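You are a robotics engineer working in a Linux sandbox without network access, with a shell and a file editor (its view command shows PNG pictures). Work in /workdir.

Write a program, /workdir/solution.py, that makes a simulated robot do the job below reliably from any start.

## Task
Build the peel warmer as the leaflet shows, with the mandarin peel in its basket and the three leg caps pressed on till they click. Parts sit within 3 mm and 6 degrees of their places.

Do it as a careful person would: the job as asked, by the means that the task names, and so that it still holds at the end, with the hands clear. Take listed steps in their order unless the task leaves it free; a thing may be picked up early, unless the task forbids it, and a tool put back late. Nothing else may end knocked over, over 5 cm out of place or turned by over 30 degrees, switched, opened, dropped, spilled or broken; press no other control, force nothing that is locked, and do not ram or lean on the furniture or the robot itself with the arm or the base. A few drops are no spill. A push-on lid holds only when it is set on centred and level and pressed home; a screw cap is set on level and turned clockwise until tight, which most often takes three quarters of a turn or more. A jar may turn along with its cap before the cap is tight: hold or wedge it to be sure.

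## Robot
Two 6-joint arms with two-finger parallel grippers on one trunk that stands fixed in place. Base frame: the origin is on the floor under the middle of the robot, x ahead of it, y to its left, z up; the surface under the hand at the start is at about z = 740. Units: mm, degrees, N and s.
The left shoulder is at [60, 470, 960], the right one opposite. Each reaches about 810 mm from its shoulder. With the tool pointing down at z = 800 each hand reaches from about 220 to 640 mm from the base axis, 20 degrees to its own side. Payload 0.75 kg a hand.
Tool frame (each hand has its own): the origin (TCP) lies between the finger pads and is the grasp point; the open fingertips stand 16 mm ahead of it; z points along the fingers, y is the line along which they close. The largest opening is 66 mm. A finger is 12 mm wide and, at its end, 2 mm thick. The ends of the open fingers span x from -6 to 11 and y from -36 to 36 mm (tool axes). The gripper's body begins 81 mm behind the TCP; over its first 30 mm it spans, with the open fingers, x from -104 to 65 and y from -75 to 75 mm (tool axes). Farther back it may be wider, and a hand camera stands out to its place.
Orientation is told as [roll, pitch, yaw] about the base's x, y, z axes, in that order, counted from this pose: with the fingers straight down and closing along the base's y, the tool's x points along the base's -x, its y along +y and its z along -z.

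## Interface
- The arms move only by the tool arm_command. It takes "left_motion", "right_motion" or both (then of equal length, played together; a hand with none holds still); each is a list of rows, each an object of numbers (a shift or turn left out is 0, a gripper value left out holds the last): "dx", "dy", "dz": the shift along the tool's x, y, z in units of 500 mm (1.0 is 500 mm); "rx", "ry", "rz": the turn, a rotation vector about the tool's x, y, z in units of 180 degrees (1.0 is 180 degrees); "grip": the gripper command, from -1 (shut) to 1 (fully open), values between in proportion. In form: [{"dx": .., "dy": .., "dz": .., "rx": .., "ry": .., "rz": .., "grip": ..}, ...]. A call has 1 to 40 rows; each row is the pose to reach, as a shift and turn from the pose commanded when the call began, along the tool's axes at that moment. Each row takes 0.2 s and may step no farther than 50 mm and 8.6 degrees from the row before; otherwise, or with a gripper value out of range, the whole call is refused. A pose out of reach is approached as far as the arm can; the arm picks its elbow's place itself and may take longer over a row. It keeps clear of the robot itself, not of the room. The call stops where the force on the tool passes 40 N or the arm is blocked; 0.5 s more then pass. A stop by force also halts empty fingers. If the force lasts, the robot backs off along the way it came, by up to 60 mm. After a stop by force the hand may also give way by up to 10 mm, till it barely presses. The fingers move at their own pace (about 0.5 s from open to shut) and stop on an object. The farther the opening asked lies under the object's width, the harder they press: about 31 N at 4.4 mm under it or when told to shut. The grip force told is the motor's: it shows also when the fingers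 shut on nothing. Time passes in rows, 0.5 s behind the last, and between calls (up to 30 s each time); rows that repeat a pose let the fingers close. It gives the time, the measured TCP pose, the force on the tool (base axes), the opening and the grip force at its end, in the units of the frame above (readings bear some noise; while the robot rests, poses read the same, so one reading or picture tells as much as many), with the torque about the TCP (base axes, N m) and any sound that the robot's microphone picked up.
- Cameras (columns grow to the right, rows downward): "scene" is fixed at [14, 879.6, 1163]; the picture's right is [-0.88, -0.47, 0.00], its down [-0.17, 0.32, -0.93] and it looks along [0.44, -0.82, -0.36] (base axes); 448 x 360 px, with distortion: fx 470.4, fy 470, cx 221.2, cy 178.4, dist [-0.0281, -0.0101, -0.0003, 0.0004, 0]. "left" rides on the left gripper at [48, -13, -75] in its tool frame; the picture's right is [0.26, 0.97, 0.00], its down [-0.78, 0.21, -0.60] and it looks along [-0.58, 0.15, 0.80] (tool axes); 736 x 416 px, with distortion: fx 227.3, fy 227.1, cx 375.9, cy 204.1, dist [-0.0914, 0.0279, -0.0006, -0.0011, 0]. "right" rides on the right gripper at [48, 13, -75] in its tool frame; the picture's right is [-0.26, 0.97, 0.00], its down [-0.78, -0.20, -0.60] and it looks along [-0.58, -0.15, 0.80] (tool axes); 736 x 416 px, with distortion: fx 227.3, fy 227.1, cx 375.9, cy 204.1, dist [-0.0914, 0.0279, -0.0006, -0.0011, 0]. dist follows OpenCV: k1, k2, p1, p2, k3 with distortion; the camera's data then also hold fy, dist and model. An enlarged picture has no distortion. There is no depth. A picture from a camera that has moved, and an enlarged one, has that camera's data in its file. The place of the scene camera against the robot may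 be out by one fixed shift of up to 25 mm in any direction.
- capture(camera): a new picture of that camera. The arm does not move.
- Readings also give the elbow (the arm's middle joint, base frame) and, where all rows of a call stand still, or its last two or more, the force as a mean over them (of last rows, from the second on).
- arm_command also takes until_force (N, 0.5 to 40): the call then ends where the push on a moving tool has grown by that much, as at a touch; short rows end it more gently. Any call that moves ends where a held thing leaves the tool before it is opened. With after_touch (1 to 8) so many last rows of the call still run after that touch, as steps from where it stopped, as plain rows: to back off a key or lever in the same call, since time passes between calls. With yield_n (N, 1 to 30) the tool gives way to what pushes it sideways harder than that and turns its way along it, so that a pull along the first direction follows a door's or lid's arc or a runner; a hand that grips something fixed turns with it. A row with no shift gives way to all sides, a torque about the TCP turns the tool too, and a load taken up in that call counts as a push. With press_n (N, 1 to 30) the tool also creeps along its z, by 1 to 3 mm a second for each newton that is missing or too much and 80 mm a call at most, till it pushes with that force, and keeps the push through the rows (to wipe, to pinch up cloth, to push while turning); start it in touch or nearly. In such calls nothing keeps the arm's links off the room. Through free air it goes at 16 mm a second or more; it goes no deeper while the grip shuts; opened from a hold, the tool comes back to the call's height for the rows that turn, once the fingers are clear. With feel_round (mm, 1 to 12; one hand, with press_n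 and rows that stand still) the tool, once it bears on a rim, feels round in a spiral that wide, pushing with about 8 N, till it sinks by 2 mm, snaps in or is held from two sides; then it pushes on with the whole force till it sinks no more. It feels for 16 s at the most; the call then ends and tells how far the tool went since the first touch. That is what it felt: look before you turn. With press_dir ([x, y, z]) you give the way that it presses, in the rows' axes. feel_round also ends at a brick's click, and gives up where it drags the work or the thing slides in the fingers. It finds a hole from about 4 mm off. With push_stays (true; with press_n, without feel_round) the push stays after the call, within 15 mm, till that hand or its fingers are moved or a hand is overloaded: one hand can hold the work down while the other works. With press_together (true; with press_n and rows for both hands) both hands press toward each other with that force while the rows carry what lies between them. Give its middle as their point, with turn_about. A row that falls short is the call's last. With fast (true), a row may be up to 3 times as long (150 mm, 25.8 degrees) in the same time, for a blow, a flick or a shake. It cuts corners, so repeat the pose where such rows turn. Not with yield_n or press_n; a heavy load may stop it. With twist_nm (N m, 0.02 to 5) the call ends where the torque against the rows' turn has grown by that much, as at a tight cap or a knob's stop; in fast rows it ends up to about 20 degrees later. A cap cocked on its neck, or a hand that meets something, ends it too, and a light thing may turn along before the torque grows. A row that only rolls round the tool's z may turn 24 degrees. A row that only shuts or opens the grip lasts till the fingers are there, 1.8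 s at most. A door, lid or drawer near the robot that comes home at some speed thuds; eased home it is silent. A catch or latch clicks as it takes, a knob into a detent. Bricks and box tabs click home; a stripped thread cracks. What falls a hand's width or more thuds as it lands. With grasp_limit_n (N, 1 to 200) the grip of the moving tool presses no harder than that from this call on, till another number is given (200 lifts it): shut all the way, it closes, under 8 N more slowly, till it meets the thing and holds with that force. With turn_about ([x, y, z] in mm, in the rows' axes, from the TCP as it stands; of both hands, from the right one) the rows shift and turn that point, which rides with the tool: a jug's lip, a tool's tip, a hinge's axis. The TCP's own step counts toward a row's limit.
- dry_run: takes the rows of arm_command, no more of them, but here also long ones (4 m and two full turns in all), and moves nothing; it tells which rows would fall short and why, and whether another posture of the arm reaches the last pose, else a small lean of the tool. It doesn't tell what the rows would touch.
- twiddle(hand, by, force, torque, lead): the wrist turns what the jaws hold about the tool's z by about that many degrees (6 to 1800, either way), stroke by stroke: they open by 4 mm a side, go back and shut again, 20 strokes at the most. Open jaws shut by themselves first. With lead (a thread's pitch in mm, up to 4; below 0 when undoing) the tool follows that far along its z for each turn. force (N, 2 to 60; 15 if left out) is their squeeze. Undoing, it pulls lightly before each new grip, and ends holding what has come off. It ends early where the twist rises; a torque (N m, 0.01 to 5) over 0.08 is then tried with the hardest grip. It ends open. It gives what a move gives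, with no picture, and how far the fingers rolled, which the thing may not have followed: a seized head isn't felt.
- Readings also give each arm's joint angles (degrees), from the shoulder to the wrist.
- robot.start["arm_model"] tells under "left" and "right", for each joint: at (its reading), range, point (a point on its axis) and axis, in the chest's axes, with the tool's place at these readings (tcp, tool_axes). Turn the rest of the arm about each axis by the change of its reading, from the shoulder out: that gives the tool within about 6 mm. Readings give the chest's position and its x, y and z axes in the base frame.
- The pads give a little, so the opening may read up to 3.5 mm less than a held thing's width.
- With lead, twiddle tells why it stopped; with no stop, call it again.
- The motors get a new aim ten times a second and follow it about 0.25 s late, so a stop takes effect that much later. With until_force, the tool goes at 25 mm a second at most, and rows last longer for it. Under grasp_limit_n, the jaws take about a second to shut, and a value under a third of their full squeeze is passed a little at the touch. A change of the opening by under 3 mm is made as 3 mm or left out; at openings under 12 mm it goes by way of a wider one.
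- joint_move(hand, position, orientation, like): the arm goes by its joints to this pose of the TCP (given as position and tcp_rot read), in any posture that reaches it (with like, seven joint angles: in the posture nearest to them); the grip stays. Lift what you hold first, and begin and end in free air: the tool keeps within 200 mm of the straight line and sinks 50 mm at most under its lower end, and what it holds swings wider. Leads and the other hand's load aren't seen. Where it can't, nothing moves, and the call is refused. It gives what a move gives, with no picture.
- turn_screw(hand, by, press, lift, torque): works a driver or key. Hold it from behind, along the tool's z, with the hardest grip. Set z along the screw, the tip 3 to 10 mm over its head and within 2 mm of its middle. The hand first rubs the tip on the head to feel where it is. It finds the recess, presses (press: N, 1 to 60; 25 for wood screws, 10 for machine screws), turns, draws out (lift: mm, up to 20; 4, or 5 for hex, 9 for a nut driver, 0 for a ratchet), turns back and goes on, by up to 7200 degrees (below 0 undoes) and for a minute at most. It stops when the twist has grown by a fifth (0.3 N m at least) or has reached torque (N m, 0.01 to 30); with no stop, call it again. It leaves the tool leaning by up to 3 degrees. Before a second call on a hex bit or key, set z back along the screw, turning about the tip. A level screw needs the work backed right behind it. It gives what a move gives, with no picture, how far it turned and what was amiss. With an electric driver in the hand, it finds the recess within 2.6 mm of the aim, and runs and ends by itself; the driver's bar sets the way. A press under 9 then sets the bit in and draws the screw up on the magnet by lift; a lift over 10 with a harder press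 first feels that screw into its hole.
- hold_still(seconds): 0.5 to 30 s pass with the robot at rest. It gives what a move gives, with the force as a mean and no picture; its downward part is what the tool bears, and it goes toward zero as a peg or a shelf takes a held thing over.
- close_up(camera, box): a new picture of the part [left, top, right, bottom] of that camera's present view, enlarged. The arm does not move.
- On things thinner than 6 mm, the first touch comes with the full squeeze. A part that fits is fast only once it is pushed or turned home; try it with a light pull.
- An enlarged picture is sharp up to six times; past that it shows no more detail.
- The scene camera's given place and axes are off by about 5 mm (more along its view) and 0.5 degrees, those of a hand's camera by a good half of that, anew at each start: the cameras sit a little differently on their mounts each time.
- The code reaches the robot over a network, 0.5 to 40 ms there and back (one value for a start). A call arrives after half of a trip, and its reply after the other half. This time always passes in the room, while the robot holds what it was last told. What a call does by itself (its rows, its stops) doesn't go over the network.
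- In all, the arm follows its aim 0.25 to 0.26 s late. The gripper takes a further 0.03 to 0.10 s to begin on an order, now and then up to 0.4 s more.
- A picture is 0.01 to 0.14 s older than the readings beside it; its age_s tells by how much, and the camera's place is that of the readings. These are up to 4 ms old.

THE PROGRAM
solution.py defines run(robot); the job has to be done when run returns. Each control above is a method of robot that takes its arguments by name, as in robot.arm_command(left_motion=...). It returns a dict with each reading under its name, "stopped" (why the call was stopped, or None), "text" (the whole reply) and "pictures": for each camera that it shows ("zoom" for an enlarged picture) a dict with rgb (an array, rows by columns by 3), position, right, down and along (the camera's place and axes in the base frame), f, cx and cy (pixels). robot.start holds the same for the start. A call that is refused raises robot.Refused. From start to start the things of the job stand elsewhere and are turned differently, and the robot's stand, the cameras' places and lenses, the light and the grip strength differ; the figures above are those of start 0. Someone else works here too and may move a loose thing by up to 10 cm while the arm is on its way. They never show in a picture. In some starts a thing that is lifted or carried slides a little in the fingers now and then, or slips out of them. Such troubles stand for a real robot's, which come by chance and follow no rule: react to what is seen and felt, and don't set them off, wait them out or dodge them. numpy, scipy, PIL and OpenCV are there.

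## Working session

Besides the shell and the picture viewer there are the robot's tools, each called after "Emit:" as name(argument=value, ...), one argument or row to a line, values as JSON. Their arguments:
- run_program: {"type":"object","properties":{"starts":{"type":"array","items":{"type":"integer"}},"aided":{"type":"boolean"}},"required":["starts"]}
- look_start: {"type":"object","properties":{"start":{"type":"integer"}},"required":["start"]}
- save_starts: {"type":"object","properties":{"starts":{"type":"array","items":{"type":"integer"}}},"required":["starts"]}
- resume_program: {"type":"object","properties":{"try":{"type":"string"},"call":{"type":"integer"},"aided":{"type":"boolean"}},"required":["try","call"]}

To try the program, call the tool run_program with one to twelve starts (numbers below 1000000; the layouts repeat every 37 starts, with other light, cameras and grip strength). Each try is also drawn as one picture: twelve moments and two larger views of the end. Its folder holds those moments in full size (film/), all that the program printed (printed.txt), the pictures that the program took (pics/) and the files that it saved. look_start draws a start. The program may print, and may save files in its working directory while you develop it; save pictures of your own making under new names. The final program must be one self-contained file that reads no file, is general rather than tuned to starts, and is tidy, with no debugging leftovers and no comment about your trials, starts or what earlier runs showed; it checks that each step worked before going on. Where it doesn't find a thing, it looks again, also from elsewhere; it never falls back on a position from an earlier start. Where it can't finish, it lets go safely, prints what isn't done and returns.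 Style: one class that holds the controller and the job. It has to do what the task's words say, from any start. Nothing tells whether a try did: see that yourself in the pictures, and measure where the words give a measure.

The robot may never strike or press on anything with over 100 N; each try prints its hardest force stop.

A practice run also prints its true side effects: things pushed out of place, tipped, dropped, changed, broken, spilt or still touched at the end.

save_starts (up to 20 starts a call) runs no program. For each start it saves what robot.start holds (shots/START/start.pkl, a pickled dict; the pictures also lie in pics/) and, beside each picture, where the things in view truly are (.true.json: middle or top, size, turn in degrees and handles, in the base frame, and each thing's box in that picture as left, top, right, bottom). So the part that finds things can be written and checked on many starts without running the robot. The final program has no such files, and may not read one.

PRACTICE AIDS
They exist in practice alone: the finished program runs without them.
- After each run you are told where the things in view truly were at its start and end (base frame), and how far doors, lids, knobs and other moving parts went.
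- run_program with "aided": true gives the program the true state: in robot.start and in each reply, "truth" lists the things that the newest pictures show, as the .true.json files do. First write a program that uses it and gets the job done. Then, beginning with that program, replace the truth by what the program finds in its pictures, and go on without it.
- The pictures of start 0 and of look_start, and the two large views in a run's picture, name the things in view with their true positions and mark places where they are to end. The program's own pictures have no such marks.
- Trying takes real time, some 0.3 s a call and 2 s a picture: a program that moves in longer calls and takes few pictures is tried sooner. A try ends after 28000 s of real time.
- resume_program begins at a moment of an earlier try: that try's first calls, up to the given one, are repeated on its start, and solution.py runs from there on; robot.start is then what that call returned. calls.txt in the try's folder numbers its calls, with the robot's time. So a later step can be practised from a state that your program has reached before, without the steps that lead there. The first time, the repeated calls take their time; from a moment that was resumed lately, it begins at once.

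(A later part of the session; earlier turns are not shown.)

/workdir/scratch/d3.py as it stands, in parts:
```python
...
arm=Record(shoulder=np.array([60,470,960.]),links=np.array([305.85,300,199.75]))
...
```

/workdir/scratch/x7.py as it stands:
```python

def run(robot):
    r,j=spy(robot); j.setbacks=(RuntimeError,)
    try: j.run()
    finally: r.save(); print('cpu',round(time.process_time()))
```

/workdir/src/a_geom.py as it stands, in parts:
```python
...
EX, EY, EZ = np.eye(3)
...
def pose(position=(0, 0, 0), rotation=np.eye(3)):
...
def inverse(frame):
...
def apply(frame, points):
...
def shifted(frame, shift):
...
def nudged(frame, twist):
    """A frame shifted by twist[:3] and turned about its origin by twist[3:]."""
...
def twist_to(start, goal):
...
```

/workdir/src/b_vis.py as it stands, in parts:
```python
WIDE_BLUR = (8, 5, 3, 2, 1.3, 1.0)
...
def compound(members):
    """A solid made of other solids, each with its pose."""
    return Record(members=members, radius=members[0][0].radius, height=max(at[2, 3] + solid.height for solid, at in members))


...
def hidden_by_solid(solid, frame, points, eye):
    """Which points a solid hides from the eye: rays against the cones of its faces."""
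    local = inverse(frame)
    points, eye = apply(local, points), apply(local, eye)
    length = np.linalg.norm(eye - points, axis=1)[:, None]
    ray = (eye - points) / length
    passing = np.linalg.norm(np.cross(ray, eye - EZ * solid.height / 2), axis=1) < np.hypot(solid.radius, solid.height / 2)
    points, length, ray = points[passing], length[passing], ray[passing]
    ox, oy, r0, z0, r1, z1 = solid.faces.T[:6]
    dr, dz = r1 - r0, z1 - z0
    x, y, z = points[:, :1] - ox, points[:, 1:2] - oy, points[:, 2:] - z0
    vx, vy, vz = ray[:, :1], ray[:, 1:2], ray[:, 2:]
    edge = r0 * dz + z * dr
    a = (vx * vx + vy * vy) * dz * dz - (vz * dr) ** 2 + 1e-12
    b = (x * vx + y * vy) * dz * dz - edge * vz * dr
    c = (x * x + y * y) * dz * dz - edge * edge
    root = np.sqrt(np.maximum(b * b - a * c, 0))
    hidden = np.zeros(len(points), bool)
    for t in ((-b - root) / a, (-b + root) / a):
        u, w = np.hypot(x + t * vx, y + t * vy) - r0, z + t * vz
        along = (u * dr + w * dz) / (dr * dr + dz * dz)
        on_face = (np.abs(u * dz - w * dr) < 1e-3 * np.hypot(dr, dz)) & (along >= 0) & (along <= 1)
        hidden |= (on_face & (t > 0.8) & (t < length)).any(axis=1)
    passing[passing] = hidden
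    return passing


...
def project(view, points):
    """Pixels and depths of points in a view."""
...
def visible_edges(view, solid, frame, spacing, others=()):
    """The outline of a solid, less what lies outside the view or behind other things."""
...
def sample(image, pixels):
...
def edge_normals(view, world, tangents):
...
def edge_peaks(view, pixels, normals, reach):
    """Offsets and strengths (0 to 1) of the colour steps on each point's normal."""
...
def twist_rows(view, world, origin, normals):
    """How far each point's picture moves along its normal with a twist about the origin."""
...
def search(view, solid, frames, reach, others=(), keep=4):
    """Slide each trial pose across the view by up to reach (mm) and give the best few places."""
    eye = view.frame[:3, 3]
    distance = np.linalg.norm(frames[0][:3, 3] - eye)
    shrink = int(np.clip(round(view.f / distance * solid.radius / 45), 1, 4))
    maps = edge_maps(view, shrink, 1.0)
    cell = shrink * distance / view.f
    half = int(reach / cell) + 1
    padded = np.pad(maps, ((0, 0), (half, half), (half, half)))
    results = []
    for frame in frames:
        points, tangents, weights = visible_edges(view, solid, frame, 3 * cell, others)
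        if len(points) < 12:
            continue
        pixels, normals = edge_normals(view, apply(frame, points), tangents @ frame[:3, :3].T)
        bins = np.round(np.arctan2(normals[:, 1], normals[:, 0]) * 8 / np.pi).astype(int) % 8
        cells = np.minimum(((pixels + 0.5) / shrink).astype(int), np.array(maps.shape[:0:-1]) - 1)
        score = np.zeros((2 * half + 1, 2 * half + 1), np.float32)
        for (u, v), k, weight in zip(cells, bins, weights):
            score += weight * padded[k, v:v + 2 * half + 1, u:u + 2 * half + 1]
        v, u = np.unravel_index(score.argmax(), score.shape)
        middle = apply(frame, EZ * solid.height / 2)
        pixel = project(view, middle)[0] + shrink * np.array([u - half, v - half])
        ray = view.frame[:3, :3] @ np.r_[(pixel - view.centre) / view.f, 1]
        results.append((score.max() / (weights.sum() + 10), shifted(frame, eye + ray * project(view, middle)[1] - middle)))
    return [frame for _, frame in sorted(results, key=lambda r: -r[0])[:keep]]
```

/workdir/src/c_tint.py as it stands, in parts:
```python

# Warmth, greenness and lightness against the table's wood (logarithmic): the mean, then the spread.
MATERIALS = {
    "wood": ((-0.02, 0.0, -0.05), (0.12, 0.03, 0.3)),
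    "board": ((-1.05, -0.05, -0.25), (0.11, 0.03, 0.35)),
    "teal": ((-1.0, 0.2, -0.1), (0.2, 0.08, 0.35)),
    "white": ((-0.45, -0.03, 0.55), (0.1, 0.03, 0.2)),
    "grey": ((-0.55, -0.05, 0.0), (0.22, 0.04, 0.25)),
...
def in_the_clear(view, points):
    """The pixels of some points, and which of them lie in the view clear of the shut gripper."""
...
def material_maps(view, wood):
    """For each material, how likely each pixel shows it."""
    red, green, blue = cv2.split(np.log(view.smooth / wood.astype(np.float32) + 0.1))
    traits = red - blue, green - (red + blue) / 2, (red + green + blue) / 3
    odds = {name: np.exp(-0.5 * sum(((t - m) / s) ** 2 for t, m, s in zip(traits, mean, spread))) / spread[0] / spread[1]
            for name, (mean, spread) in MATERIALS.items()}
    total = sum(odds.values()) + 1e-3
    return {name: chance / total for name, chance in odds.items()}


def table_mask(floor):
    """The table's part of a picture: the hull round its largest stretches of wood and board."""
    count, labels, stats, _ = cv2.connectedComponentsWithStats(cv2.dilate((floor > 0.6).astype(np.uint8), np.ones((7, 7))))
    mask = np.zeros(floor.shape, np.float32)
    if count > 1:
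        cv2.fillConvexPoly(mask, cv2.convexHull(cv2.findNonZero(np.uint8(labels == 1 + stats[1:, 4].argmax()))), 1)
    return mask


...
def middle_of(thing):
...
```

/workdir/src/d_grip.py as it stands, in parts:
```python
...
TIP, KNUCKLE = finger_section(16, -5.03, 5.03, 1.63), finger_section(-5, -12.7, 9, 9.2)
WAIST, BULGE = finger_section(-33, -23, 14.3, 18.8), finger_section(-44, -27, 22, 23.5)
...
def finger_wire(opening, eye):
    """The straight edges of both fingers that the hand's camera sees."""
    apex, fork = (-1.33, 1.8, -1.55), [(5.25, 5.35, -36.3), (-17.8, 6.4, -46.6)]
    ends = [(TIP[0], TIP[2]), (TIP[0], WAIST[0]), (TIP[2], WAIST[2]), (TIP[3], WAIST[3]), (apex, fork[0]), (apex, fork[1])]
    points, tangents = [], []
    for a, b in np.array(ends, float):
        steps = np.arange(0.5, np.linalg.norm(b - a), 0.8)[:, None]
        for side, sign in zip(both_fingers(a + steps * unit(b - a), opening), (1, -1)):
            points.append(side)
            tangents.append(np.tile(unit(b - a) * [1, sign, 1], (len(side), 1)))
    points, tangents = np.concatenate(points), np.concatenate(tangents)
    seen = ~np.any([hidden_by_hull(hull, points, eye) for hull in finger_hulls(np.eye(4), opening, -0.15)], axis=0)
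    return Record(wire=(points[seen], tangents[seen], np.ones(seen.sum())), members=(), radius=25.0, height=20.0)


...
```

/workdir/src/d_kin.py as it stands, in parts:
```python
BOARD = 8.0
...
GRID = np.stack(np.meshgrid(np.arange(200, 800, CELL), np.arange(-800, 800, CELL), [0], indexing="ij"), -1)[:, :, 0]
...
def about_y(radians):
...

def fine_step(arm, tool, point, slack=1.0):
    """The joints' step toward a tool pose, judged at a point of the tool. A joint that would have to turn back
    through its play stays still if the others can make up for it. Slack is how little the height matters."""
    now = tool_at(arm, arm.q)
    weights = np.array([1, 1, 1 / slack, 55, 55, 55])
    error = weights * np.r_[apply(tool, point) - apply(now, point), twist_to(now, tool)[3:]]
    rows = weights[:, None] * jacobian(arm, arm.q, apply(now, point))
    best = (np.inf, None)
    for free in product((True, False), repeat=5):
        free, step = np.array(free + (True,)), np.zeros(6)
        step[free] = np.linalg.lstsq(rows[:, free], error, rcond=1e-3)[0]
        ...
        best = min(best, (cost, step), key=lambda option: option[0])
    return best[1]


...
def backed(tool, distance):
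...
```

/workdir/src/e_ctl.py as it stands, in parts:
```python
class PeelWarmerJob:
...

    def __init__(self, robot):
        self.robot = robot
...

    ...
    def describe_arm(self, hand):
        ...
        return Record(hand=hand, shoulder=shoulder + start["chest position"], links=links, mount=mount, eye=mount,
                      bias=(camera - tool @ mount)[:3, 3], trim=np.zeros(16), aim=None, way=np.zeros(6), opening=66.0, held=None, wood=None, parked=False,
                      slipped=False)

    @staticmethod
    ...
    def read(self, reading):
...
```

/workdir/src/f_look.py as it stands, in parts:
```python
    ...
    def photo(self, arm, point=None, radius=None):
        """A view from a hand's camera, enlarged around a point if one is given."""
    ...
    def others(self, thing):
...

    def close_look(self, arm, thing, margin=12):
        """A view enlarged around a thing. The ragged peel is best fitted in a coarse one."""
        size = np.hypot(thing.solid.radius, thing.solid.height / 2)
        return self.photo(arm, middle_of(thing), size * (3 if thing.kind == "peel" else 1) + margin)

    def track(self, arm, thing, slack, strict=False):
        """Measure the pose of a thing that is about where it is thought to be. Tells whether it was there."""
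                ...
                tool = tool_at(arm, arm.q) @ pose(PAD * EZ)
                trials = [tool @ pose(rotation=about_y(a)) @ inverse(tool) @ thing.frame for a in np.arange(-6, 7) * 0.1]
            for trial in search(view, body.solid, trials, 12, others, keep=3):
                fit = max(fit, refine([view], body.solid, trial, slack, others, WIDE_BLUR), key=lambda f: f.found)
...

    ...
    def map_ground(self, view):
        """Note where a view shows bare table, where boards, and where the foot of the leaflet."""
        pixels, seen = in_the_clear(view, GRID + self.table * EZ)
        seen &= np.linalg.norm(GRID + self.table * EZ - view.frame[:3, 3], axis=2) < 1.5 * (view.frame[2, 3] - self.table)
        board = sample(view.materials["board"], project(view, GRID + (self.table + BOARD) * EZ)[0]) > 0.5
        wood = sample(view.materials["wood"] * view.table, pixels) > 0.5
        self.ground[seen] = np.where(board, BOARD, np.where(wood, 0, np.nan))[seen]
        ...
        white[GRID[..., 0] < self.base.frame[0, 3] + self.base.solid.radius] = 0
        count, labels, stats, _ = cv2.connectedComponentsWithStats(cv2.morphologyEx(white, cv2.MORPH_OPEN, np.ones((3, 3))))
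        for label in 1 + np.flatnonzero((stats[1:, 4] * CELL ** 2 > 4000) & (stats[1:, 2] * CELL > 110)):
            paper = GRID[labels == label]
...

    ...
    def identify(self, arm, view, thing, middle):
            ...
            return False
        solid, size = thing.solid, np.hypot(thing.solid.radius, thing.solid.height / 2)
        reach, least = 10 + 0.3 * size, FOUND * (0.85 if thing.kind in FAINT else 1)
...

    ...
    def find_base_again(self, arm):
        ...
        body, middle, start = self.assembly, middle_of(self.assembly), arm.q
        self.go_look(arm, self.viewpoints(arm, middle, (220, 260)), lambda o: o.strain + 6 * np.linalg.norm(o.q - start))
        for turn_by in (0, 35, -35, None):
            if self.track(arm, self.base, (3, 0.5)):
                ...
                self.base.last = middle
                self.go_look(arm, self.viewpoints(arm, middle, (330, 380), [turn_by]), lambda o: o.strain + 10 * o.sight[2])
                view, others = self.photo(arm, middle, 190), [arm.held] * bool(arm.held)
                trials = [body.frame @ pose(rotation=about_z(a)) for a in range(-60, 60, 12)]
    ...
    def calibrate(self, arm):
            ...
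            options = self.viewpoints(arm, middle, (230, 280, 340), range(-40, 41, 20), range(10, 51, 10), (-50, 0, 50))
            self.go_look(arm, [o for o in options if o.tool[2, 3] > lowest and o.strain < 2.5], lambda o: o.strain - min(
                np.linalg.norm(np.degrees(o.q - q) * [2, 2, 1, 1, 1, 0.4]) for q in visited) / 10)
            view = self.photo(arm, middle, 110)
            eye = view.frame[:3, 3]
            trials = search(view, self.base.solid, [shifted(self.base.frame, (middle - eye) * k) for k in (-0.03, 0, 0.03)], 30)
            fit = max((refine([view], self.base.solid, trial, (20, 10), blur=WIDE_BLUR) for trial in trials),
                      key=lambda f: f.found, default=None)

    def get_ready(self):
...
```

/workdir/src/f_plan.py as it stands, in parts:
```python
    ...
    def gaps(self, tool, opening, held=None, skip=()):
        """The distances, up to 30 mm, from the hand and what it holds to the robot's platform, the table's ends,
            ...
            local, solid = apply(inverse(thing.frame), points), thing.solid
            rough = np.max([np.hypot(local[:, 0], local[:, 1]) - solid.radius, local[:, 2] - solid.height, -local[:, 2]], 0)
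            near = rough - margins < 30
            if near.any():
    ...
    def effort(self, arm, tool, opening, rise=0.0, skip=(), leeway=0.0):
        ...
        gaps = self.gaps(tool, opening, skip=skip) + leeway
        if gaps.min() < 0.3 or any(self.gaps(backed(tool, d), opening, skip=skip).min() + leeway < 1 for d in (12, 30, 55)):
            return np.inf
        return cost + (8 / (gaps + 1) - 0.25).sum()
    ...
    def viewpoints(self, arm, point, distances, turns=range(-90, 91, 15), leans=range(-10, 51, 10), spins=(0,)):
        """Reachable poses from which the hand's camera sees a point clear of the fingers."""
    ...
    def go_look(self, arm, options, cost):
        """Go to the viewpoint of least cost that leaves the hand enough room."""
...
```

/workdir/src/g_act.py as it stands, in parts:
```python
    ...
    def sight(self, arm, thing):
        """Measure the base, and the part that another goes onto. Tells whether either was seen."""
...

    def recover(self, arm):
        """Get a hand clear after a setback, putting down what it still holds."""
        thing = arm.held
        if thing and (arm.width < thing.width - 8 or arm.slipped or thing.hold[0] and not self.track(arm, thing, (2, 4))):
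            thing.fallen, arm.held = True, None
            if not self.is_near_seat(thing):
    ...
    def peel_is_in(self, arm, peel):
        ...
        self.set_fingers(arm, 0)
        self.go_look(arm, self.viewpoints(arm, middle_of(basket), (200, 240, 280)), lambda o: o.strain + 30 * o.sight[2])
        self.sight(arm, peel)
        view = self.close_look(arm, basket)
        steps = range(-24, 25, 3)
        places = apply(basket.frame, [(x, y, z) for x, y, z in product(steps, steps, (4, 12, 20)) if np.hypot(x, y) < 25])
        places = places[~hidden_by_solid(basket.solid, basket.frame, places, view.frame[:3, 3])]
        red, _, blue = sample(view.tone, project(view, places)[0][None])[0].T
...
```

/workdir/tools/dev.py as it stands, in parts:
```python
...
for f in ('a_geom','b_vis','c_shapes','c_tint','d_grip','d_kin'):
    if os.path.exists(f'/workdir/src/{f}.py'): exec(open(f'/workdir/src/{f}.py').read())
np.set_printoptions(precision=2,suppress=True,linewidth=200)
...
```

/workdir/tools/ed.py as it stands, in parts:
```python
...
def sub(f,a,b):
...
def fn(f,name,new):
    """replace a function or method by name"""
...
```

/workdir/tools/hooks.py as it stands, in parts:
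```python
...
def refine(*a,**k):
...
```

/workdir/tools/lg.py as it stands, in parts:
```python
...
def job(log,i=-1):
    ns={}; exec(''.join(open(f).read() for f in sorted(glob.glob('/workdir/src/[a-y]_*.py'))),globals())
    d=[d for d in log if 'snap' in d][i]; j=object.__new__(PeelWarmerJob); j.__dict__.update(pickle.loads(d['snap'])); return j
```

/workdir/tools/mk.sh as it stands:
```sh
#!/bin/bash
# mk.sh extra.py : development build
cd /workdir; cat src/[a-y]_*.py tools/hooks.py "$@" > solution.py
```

```bash
cd /workdir && cp -r src scratch/src_before_tidy && cat > scratch/e1.py <<'E'
exec(open('/workdir/tools/ed.py').read())
sub('b_vis','''    return Record(members=members, radius=members[0][0].radius, height=max(at[2, 3] + solid.height for solid, at in members))
''','''    height = max(at[2, 3] + solid.height for solid, at in members)
    return Record(members=members, radius=members[0][0].radius, height=height)


def ball_radius(solid):
    """The radius of a ball that holds a solid."""
    return np.hypot(solid.radius, solid.height / 2)
''')
sub('b_vis','< np.hypot(solid.radius, solid.height / 2)','< ball_radius(solid)')
sub('b_vis','''        results.append((score.max() / (weights.sum() + 10), shifted(frame, eye + ray * project(view, middle)[1] - middle)))
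''','''        moved = shifted(frame, eye + ray * project(view, middle)[1] - middle)
        results.append((score.max() / (weights.sum() + 10), moved))
''')
sub('c_tint','''    odds = {name: np.exp(-0.5 * sum(((t - m) / s) ** 2 for t, m, s in zip(traits, mean, spread))) / spread[0] / spread[1]
            for name, (mean, spread) in MATERIALS.items()}
''','''    odds = {}
    for name, (mean, spread) in MATERIALS.items():
        distance = sum(((t - m) / s) ** 2 for t, m, s in zip(traits, mean, spread))
        odds[name] = np.exp(-0.5 * distance) / spread[0] / spread[1]
''')
sub('c_tint','''    count, labels, stats, _ = cv2.connectedComponentsWithStats(cv2.dilate((floor > 0.6).astype(np.uint8), np.ones((7, 7))))
''','''    count, labels, stats, _ = cv2.connectedComponentsWithStats(cv2.dilate(np.uint8(floor > 0.6), np.ones((7, 7))))
''')
sub('d_grip','''    apex, fork = (-1.33, 1.8, -1.55), [(5.25, 5.35, -36.3), (-17.8, 6.4, -46.6)]
    ends = [(TIP[0], TIP[2]), (TIP[0], WAIST[0]), (TIP[2], WAIST[2]), (TIP[3], WAIST[3]), (apex, fork[0]), (apex, fork[1])]
''','''    ends = [(TIP[0], TIP[2]), (TIP[0], WAIST[0]), (TIP[2], WAIST[2]), (TIP[3], WAIST[3])]
    ends += [((-1.33, 1.8, -1.55), prong) for prong in ((5.25, 5.35, -36.3), (-17.8, 6.4, -46.6))]
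''')
sub('e_ctl','''                      bias=(camera - tool @ mount)[:3, 3], trim=np.zeros(16), aim=None, way=np.zeros(6), opening=66.0, held=None, wood=None, parked=False,
                      slipped=False)
''','''                      bias=(camera - tool @ mount)[:3, 3], trim=np.zeros(16), aim=None, way=np.zeros(6),
                      opening=66.0, held=None, wood=None, parked=False, slipped=False)
''')
sub('f_look','''        size = np.hypot(thing.solid.radius, thing.solid.height / 2)
        return self.photo(arm, middle_of(thing), size * (3 if thing.kind == "peel" else 1) + margin)
''','''        return self.photo(arm, middle_of(thing), ball_radius(thing.solid) * (3 if thing.kind == "peel" else 1) + 12)
''')
sub('f_look','def close_look(self, arm, thing, margin=12)','def close_look(self, arm, thing)')
sub('f_look','thing.solid, np.hypot(thing.solid.radius, thing.solid.height / 2)','thing.solid, ball_radius(thing.solid)')
sub('f_look','''                trials = [tool @ pose(rotation=about_y(a)) @ inverse(tool) @ thing.frame for a in np.arange(-6, 7) * 0.1]
''','''                trials = [tool @ pose(rotation=about_y(0.1 * k)) @ inverse(tool) @ thing.frame for k in range(-6, 7)]
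''')
sub('f_look','''        pixels, seen = in_the_clear(view, GRID + self.table * EZ)
        seen &= np.linalg.norm(GRID + self.table * EZ - view.frame[:3, 3], axis=2) < 1.5 * (view.frame[2, 3] - self.table)
        board = sample(view.materials["board"], project(view, GRID + (self.table + BOARD) * EZ)[0]) > 0.5
''','''        cells = GRID + self.table * EZ
        pixels, seen = in_the_clear(view, cells)
        seen &= np.linalg.norm(cells - view.frame[:3, 3], axis=2) < 1.5 * (view.frame[2, 3] - self.table)
        board = sample(view.materials["board"], project(view, cells + BOARD * EZ)[0]) > 0.5
''')
sub('f_look','''        count, labels, stats, _ = cv2.connectedComponentsWithStats(cv2.morphologyEx(white, cv2.MORPH_OPEN, np.ones((3, 3))))
''','''        white = cv2.morphologyEx(white, cv2.MORPH_OPEN, np.ones((3, 3)))
        _, labels, stats, _ = cv2.connectedComponentsWithStats(white)
''')
sub('f_look','''        self.go_look(arm, self.viewpoints(arm, middle, (220, 260)), lambda o: o.strain + 6 * np.linalg.norm(o.q - start))
''','''        options = self.viewpoints(arm, middle, (220, 260))
        self.go_look(arm, options, lambda o: o.strain + 6 * np.linalg.norm(o.q - start))
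''')
sub('f_look','''                self.go_look(arm, self.viewpoints(arm, middle, (330, 380), [turn_by]), lambda o: o.strain + 10 * o.sight[2])
''','''                options = self.viewpoints(arm, middle, (330, 380), [turn_by])
                self.go_look(arm, options, lambda o: o.strain + 10 * o.sight[2])
''')
sub('f_look','''            self.go_look(arm, [o for o in options if o.tool[2, 3] > lowest and o.strain < 2.5], lambda o: o.strain - min(
                np.linalg.norm(np.degrees(o.q - q) * [2, 2, 1, 1, 1, 0.4]) for q in visited) / 10)
            view = self.photo(arm, middle, 110)
            eye = view.frame[:3, 3]
            trials = search(view, self.base.solid, [shifted(self.base.frame, (middle - eye) * k) for k in (-0.03, 0, 0.03)], 30)
            fit = max((refine([view], self.base.solid, trial, (20, 10), blur=WIDE_BLUR) for trial in trials),
                      key=lambda f: f.found, default=None)
''','''            options = [o for o in options if o.tool[2, 3] > lowest and o.strain < 2.5]
            self.go_look(arm, options, lambda o: o.strain - novelty(o.q, visited))
            view = self.photo(arm, middle, 110)
            trials = [shifted(self.base.frame, (middle - view.frame[:3, 3]) * k) for k in (-0.03, 0, 0.03)]
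            fit = max((refine([view], self.base.solid, trial, (20, 10), blur=WIDE_BLUR)
                       for trial in search(view, self.base.solid, trials, 30)), key=lambda f: f.found, default=None)
''')
sub('d_kin','''def fine_step(''','''def novelty(q, others):
    """How much a posture differs from the most like of some others."""
    return min(np.linalg.norm(np.degrees(q - other) * [2, 2, 1, 1, 1, 0.4]) for other in others) / 10


def fine_step(''')
sub('f_plan','''            rough = np.max([np.hypot(local[:, 0], local[:, 1]) - solid.radius, local[:, 2] - solid.height, -local[:, 2]], 0)
''','''            rough = np.max([np.hypot(*local[:, :2].T) - solid.radius, local[:, 2] - solid.height, -local[:, 2]], 0)
''')
sub('f_plan','''        if gaps.min() < 0.3 or any(self.gaps(backed(tool, d), opening, skip=skip).min() + leeway < 1 for d in (12, 30, 55)):
''','''        on_the_way = (self.gaps(backed(tool, distance), opening, skip=skip).min() for distance in (12, 30, 55))
        if gaps.min() < 0.3 or any(gap + leeway < 1 for gap in on_the_way):
''')
sub('g_act','''        if thing and (arm.width < thing.width - 8 or arm.slipped or thing.hold[0] and not self.track(arm, thing, (2, 4))):
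''','''        if thing and self.has_dropped(arm):
''')
sub('g_act','''    def recover(self, arm):''','''    def has_dropped(self, arm):
        """Whether the held part is gone. The opening cannot tell that of a part held by its thin wall."""
        thing = arm.held
        return arm.width < thing.width - 8 or arm.slipped or thing.hold[0] > 0 and not self.track(arm, thing, (2, 4))

    def recover(self, arm):''')
sub('g_act','''        self.go_look(arm, self.viewpoints(arm, middle_of(basket), (200, 240, 280)), lambda o: o.strain + 30 * o.sight[2])
''','''        options = self.viewpoints(arm, middle_of(basket), (200, 240, 280))
        self.go_look(arm, options, lambda o: o.strain + 30 * o.sight[2])
''')
sub('g_act','''        places = apply(basket.frame, [(x, y, z) for x, y, z in product(steps, steps, (4, 12, 20)) if np.hypot(x, y) < 25])
''','''        places = apply(basket.frame, [p for p in product(steps, steps, (4, 12, 20)) if np.hypot(*p[:2]) < 25])
''')
sub('c_tint','''# Warmth,''','''# Warmth,''')
E
python3 scratch/e1.py; cat > tools/final.py <<'E'
import re,glob,ast,sys,collections
s=''.join(open(f).read() for f in sorted(glob.glob('/workdir/src/[a-y]_*.py')))
s=re.sub(r'\n{4,}','\n\n\n',s)
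s=re.sub(r'\n+((?:#[^\n]*\n)*(?:def|class) )',r'\n\n\n\1',s)
open(sys.argv[1],'w').write(s)
t=ast.parse(s)
uses=collections.Counter([n.id for n in ast.walk(t) if isinstance(n,ast.Name) and isinstance(n.ctx,ast.Load)]+[n.attr for n in ast.walk(t) if isinstance(n,ast.Attribute) and isinstance(n.ctx,ast.Load)])
for n in ast.walk(t):
    if isinstance(n,ast.FunctionDef):
        if not uses[n.name] and n.name!='__init__': print('unused def',n.name)
        loads={x.id for x in ast.walk(n) if isinstance(x,ast.Name) and isinstance(x.ctx,ast.Load)}
        for x in ast.walk(n):
            if isinstance(x,ast.Name) and isinstance(x.ctx,ast.Store) and x.id not in loads and x.id!='_': print('unused local',n.name,x.id)
            if isinstance(x,ast.arg) and x.arg not in loads and x.arg!='self': print('unused arg',n.name,x.arg)
    if isinstance(n,ast.Name) and isinstance(n.ctx,ast.Store) and not uses[n.id] and n.id!='_': print('unused',n.id)
    if isinstance(n,ast.Call) and getattr(n.func,'id','')=='Record':
        for k in n.keywords:
            if k.arg and not uses[k.arg]: print('unused field',k.arg)
for i,l in enumerate(s.split('\n')):
    if len(l)>120: print('long',i+1,len(l))
print(len(s.split('\n')),'lines')
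E
python3 tools/final.py scratch/final.py; grep -n "information\|\.views\|refine(" src/*.py | grep -v "^src/b_vis"
```

```text
unused def swing
1858 lines
src/c_tint.py:155:            fits.append(refine([view], solid, trial, (6, slack), others, WIDE_BLUR))
src/c_tint.py:157:                fits.append(refine([view], solid, fits[-1].frame @ end_for_end, (6, slack), others, WIDE_BLUR))
src/f_look.py:44:        fit = max((refine([view], wire, trial, (5, 0.5), blur=WIDE_BLUR) for trial in trials), key=lambda f: f.found)
src/f_look.py:62:        fit = refine([view], body.solid, thing.frame, slack, others, (14,) + WIDE_BLUR)
src/f_look.py:69:                fit = max(fit, refine([view], body.solid, trial, slack, others, WIDE_BLUR), key=lambda f: f.found)
src/f_look.py:265:            fit = refine([view], thing.solid, thing.frame, (3, 0.5), self.others(thing), (4, 3, 2, 1.3))
src/f_look.py:284:                fits = [refine([view], body.solid, trial, (15, 4), others, WIDE_BLUR)
src/f_look.py:321:            fit = max((refine([view], self.base.solid, trial, (20, 10), blur=WIDE_BLUR)
```

```bash
cd /workdir && cat > scratch/e1.py <<'E'
exec(open('/workdir/tools/ed.py').read())
fn('a_geom','swing','')
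fn('b_vis','refine','''
def refine(view, solid, frame, slack, others=(), blur=WIDE_BLUR):
    """Fit a solid's pose to the edges in a view, from coarse to fine. Slack holds the spread (mm, degrees) that
    the starting pose is trusted to. Gives the pose, the share of its edges that were found, and their count."""
    start, prior = frame, np.diag(1 / np.repeat([slack[0], np.radians(slack[1])], 3) ** 2)
    for sigma in blur:
        scale = view.f / np.linalg.norm(frame[:3, 3] - view.frame[:3, 3])
        points, tangents, weights = visible_edges(view, solid, frame, 5 / scale, others)
        if len(points) <= 12:
            return Record(frame=start, found=0.0, count=0)
        pixels, normals = edge_normals(view, apply(frame, points), tangents @ frame[:3, :3].T)
        offsets, strength = edge_peaks(view, pixels, normals, int(2.5 * sigma + 2))
        for _ in range(4):
            world = apply(frame, points)
            gaps = offsets - ((project(view, world)[0] - pixels) * normals).sum(axis=1)[:, None]
            match = strength * np.exp(-0.5 * (gaps / sigma) ** 2)
            total = match.sum(axis=1)
            trust = weights * total / (total + 0.25) / (4 * sigma) ** 2
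            rows = twist_rows(view, world, frame[:3, 3], normals)
            pull = rows.T @ (trust * (match * gaps).sum(axis=1) / (total + 1e-9)) + prior @ twist_to(frame, start)
            frame = nudged(frame, np.linalg.solve(prior + rows.T @ (rows * trust[:, None]), pull))
    return Record(frame=frame, found=weights @ match.max(axis=1) / weights.sum(), count=weights.sum())
''')
import re
for f in ('c_tint','f_look'):
    p=f'src/{f}.py'; s=open(p).read()
    s=s.replace('refine([view], ','refine(view, ').replace(', others, WIDE_BLUR)',', others)').replace(', blur=WIDE_BLUR)',')')
    s=s.replace('WIDE_BLUR','BLUR')
    open(p,'w').write(s)
p='src/b_vis.py'; s=open(p).read().replace('WIDE_BLUR','BLUR'); open(p,'w').write(s)
E
python3 scratch/e1.py; grep -n "refine(" src/*.py; python3 tools/final.py scratch/final.py; sed -n 20,34p src/a_geom.py; cat tools/dev.py | head -40
```

```text
src/b_vis.py:192:def refine(view, solid, frame, slack, others=(), blur=BLUR):
src/c_tint.py:155:            fits.append(refine(view, solid, trial, (6, slack), others))
src/c_tint.py:157:                fits.append(refine(view, solid, fits[-1].frame @ end_for_end, (6, slack), others))
src/f_look.py:44:        fit = max((refine(view, wire, trial, (5, 0.5)) for trial in trials), key=lambda f: f.found)
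src/f_look.py:62:        fit = refine(view, body.solid, thing.frame, slack, others, (14,) + BLUR)
src/f_look.py:69:                fit = max(fit, refine(view, body.solid, trial, slack, others), key=lambda f: f.found)
src/f_look.py:265:            fit = refine(view, thing.solid, thing.frame, (3, 0.5), self.others(thing), (4, 3, 2, 1.3))
src/f_look.py:284:                fits = [refine(view, body.solid, trial, (15, 4), others)
src/f_look.py:321:            fit = max((refine(view, self.base.solid, trial, (20, 10))
1839 lines
    """Rotation matrix of a rotation vector (radians)."""
    return cv2.Rodrigues(np.asarray(vector, float))[0]


def turn_vector(matrix):
    return Rotation.from_matrix(matrix).as_rotvec()


def angle(a, b):
    return np.degrees(np.arccos(np.clip(unit(a) @ unit(b), -1, 1)))


def pose(position=(0, 0, 0), rotation=np.eye(3)):
    result = np.eye(4)
    result[:3, :3], result[:3, 3] = rotation, position
import sys,pickle,time,glob,os
sys.path.insert(0,'/workdir/tools')
from mont import mont
for f in ('a_geom','b_vis','c_shapes','c_tint','d_grip','d_kin'):
    if os.path.exists(f'/workdir/src/{f}.py'): exec(open(f'/workdir/src/{f}.py').read())
np.set_printoptions(precision=2,suppress=True,linewidth=200)
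def camframe(p):
    return pose(p['position'],Rotation.from_matrix(np.array([p['right'],p['down'],p['along']]).T).as_matrix())
def draw(view,items,scale=1,others=()):
    im=cv2.resize(view.rgb,None,fx=scale,fy=scale,interpolation=cv2.INTER_CUBIC)
    for it in items:
        s,T=it[:2]; col=it[2] if len(it)>2 else (0,255,0)
        sc=view.f/np.linalg.norm(T[:3,3]-view.frame[:3,3])
        P,_,w=visible_edges(view,s,T,5/sc/scale,others)
        for (u,v),k in zip((project(view,apply(T,P))[0]+.5)*scale-.5,w):
            cv2.circle(im,(int(u*16),int(v*16)),10,col if k==1 else (255,255,0),-1,cv2.LINE_AA,4)
    return im
def hough(fits,places,rr,zz,step=0.1,nphi=72,power=1.0):
    R,Z=np.meshgrid(np.arange(*rr,step),np.arange(*zz,step)[::-1]); acc=np.zeros(R.shape); cnt=np.zeros(R.shape)+1e-9
    for v,T in fits:
        gx,gy=(cv2.Sobel(v.tone,cv2.CV_32F,*d,scale=.25) for d in((1,0),(0,1)))
        G=np.dstack([(gx*gx).sum(2),(gx*gy).sum(2),(gy*gy).sum(2)])
        for ox,oy in places:
            for ph in np.linspace(0,2*np.pi,nphi,endpoint=False)+np.random.rand():
                o=np.array([np.cos(ph),np.sin(ph),0]); P=apply(T,R[...,None]*o+Z[...,None]*EZ+[ox,oy,0])
                px=project(v,P)[0]; t=T[:3,:3]@np.array([-o[1],o[0],0])
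                a=unit(project(v,P[::10,::10].reshape(-1,3).mean(0)+.1*t)[0]-project(v,P[::10,::10].reshape(-1,3).mean(0))[0]); n=np.array([a[1],-a[0]])
                g=sample(G,px); s=g[...,0]*n[0]**2+2*g[...,1]*n[0]*n[1]+g[...,2]*n[1]**2; tot=g[...,0]+g[...,2]+1e-9
                m=inside(v,px); s=np.maximum(s,0); acc+=m*(s/tot)**3*np.minimum(np.sqrt(s),.25)**power; cnt+=m
    return acc/cnt,rr,zz,step
def hshow(H,zoom=2,prof=None):
    A,rr,zz,step=H; A=(A-A.min())/(np.percentile(A,99.9)-A.min()); im=cv2.applyColorMap((np.clip(A,0,1)**.8*255).astype(np.uint8),cv2.COLORMAP_INFERNO)[...,::-1]
    im=np.ascontiguousarray(cv2.resize(im,None,fx=zoom,fy=zoom)); k=zoom/step; X=lambda r:int((r-rr[0])*k+zoom/2); Y=lambda z:int((zz[1]-step-z)*k+zoom/2)
    for r in range(int(np.ceil(rr[0])),int(rr[1])+1):
        cv2.line(im,(X(r),0),(X(r),8 if r%5 else 16),(255,255,255),1)
        if r%5==0: cv2.putText(im,str(r),(X(r)+2,26),0,.4,(255,255,255),1)
    for z in range(int(np.ceil(zz[0])),int(zz[1])+1):
        cv2.line(im,(0,Y(z)),(8 if z%5 else 16,Y(z)),(255,255,255),1)
        if z%5==0: cv2.putText(im,str(z),(18,Y(z)+4),0,.4,(255,255,255),1)
    if prof is not None: cv2.polylines(im,[np.array([(X(p[0]),Y(p[1])) for p in prof])],True,(0,255,0),1)
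```

```bash
cd /workdir && tools/mk.sh scratch/x7.py && python3 -c "import ast;ast.parse(open('solution.py').read())"
```

```text
(no output)
```

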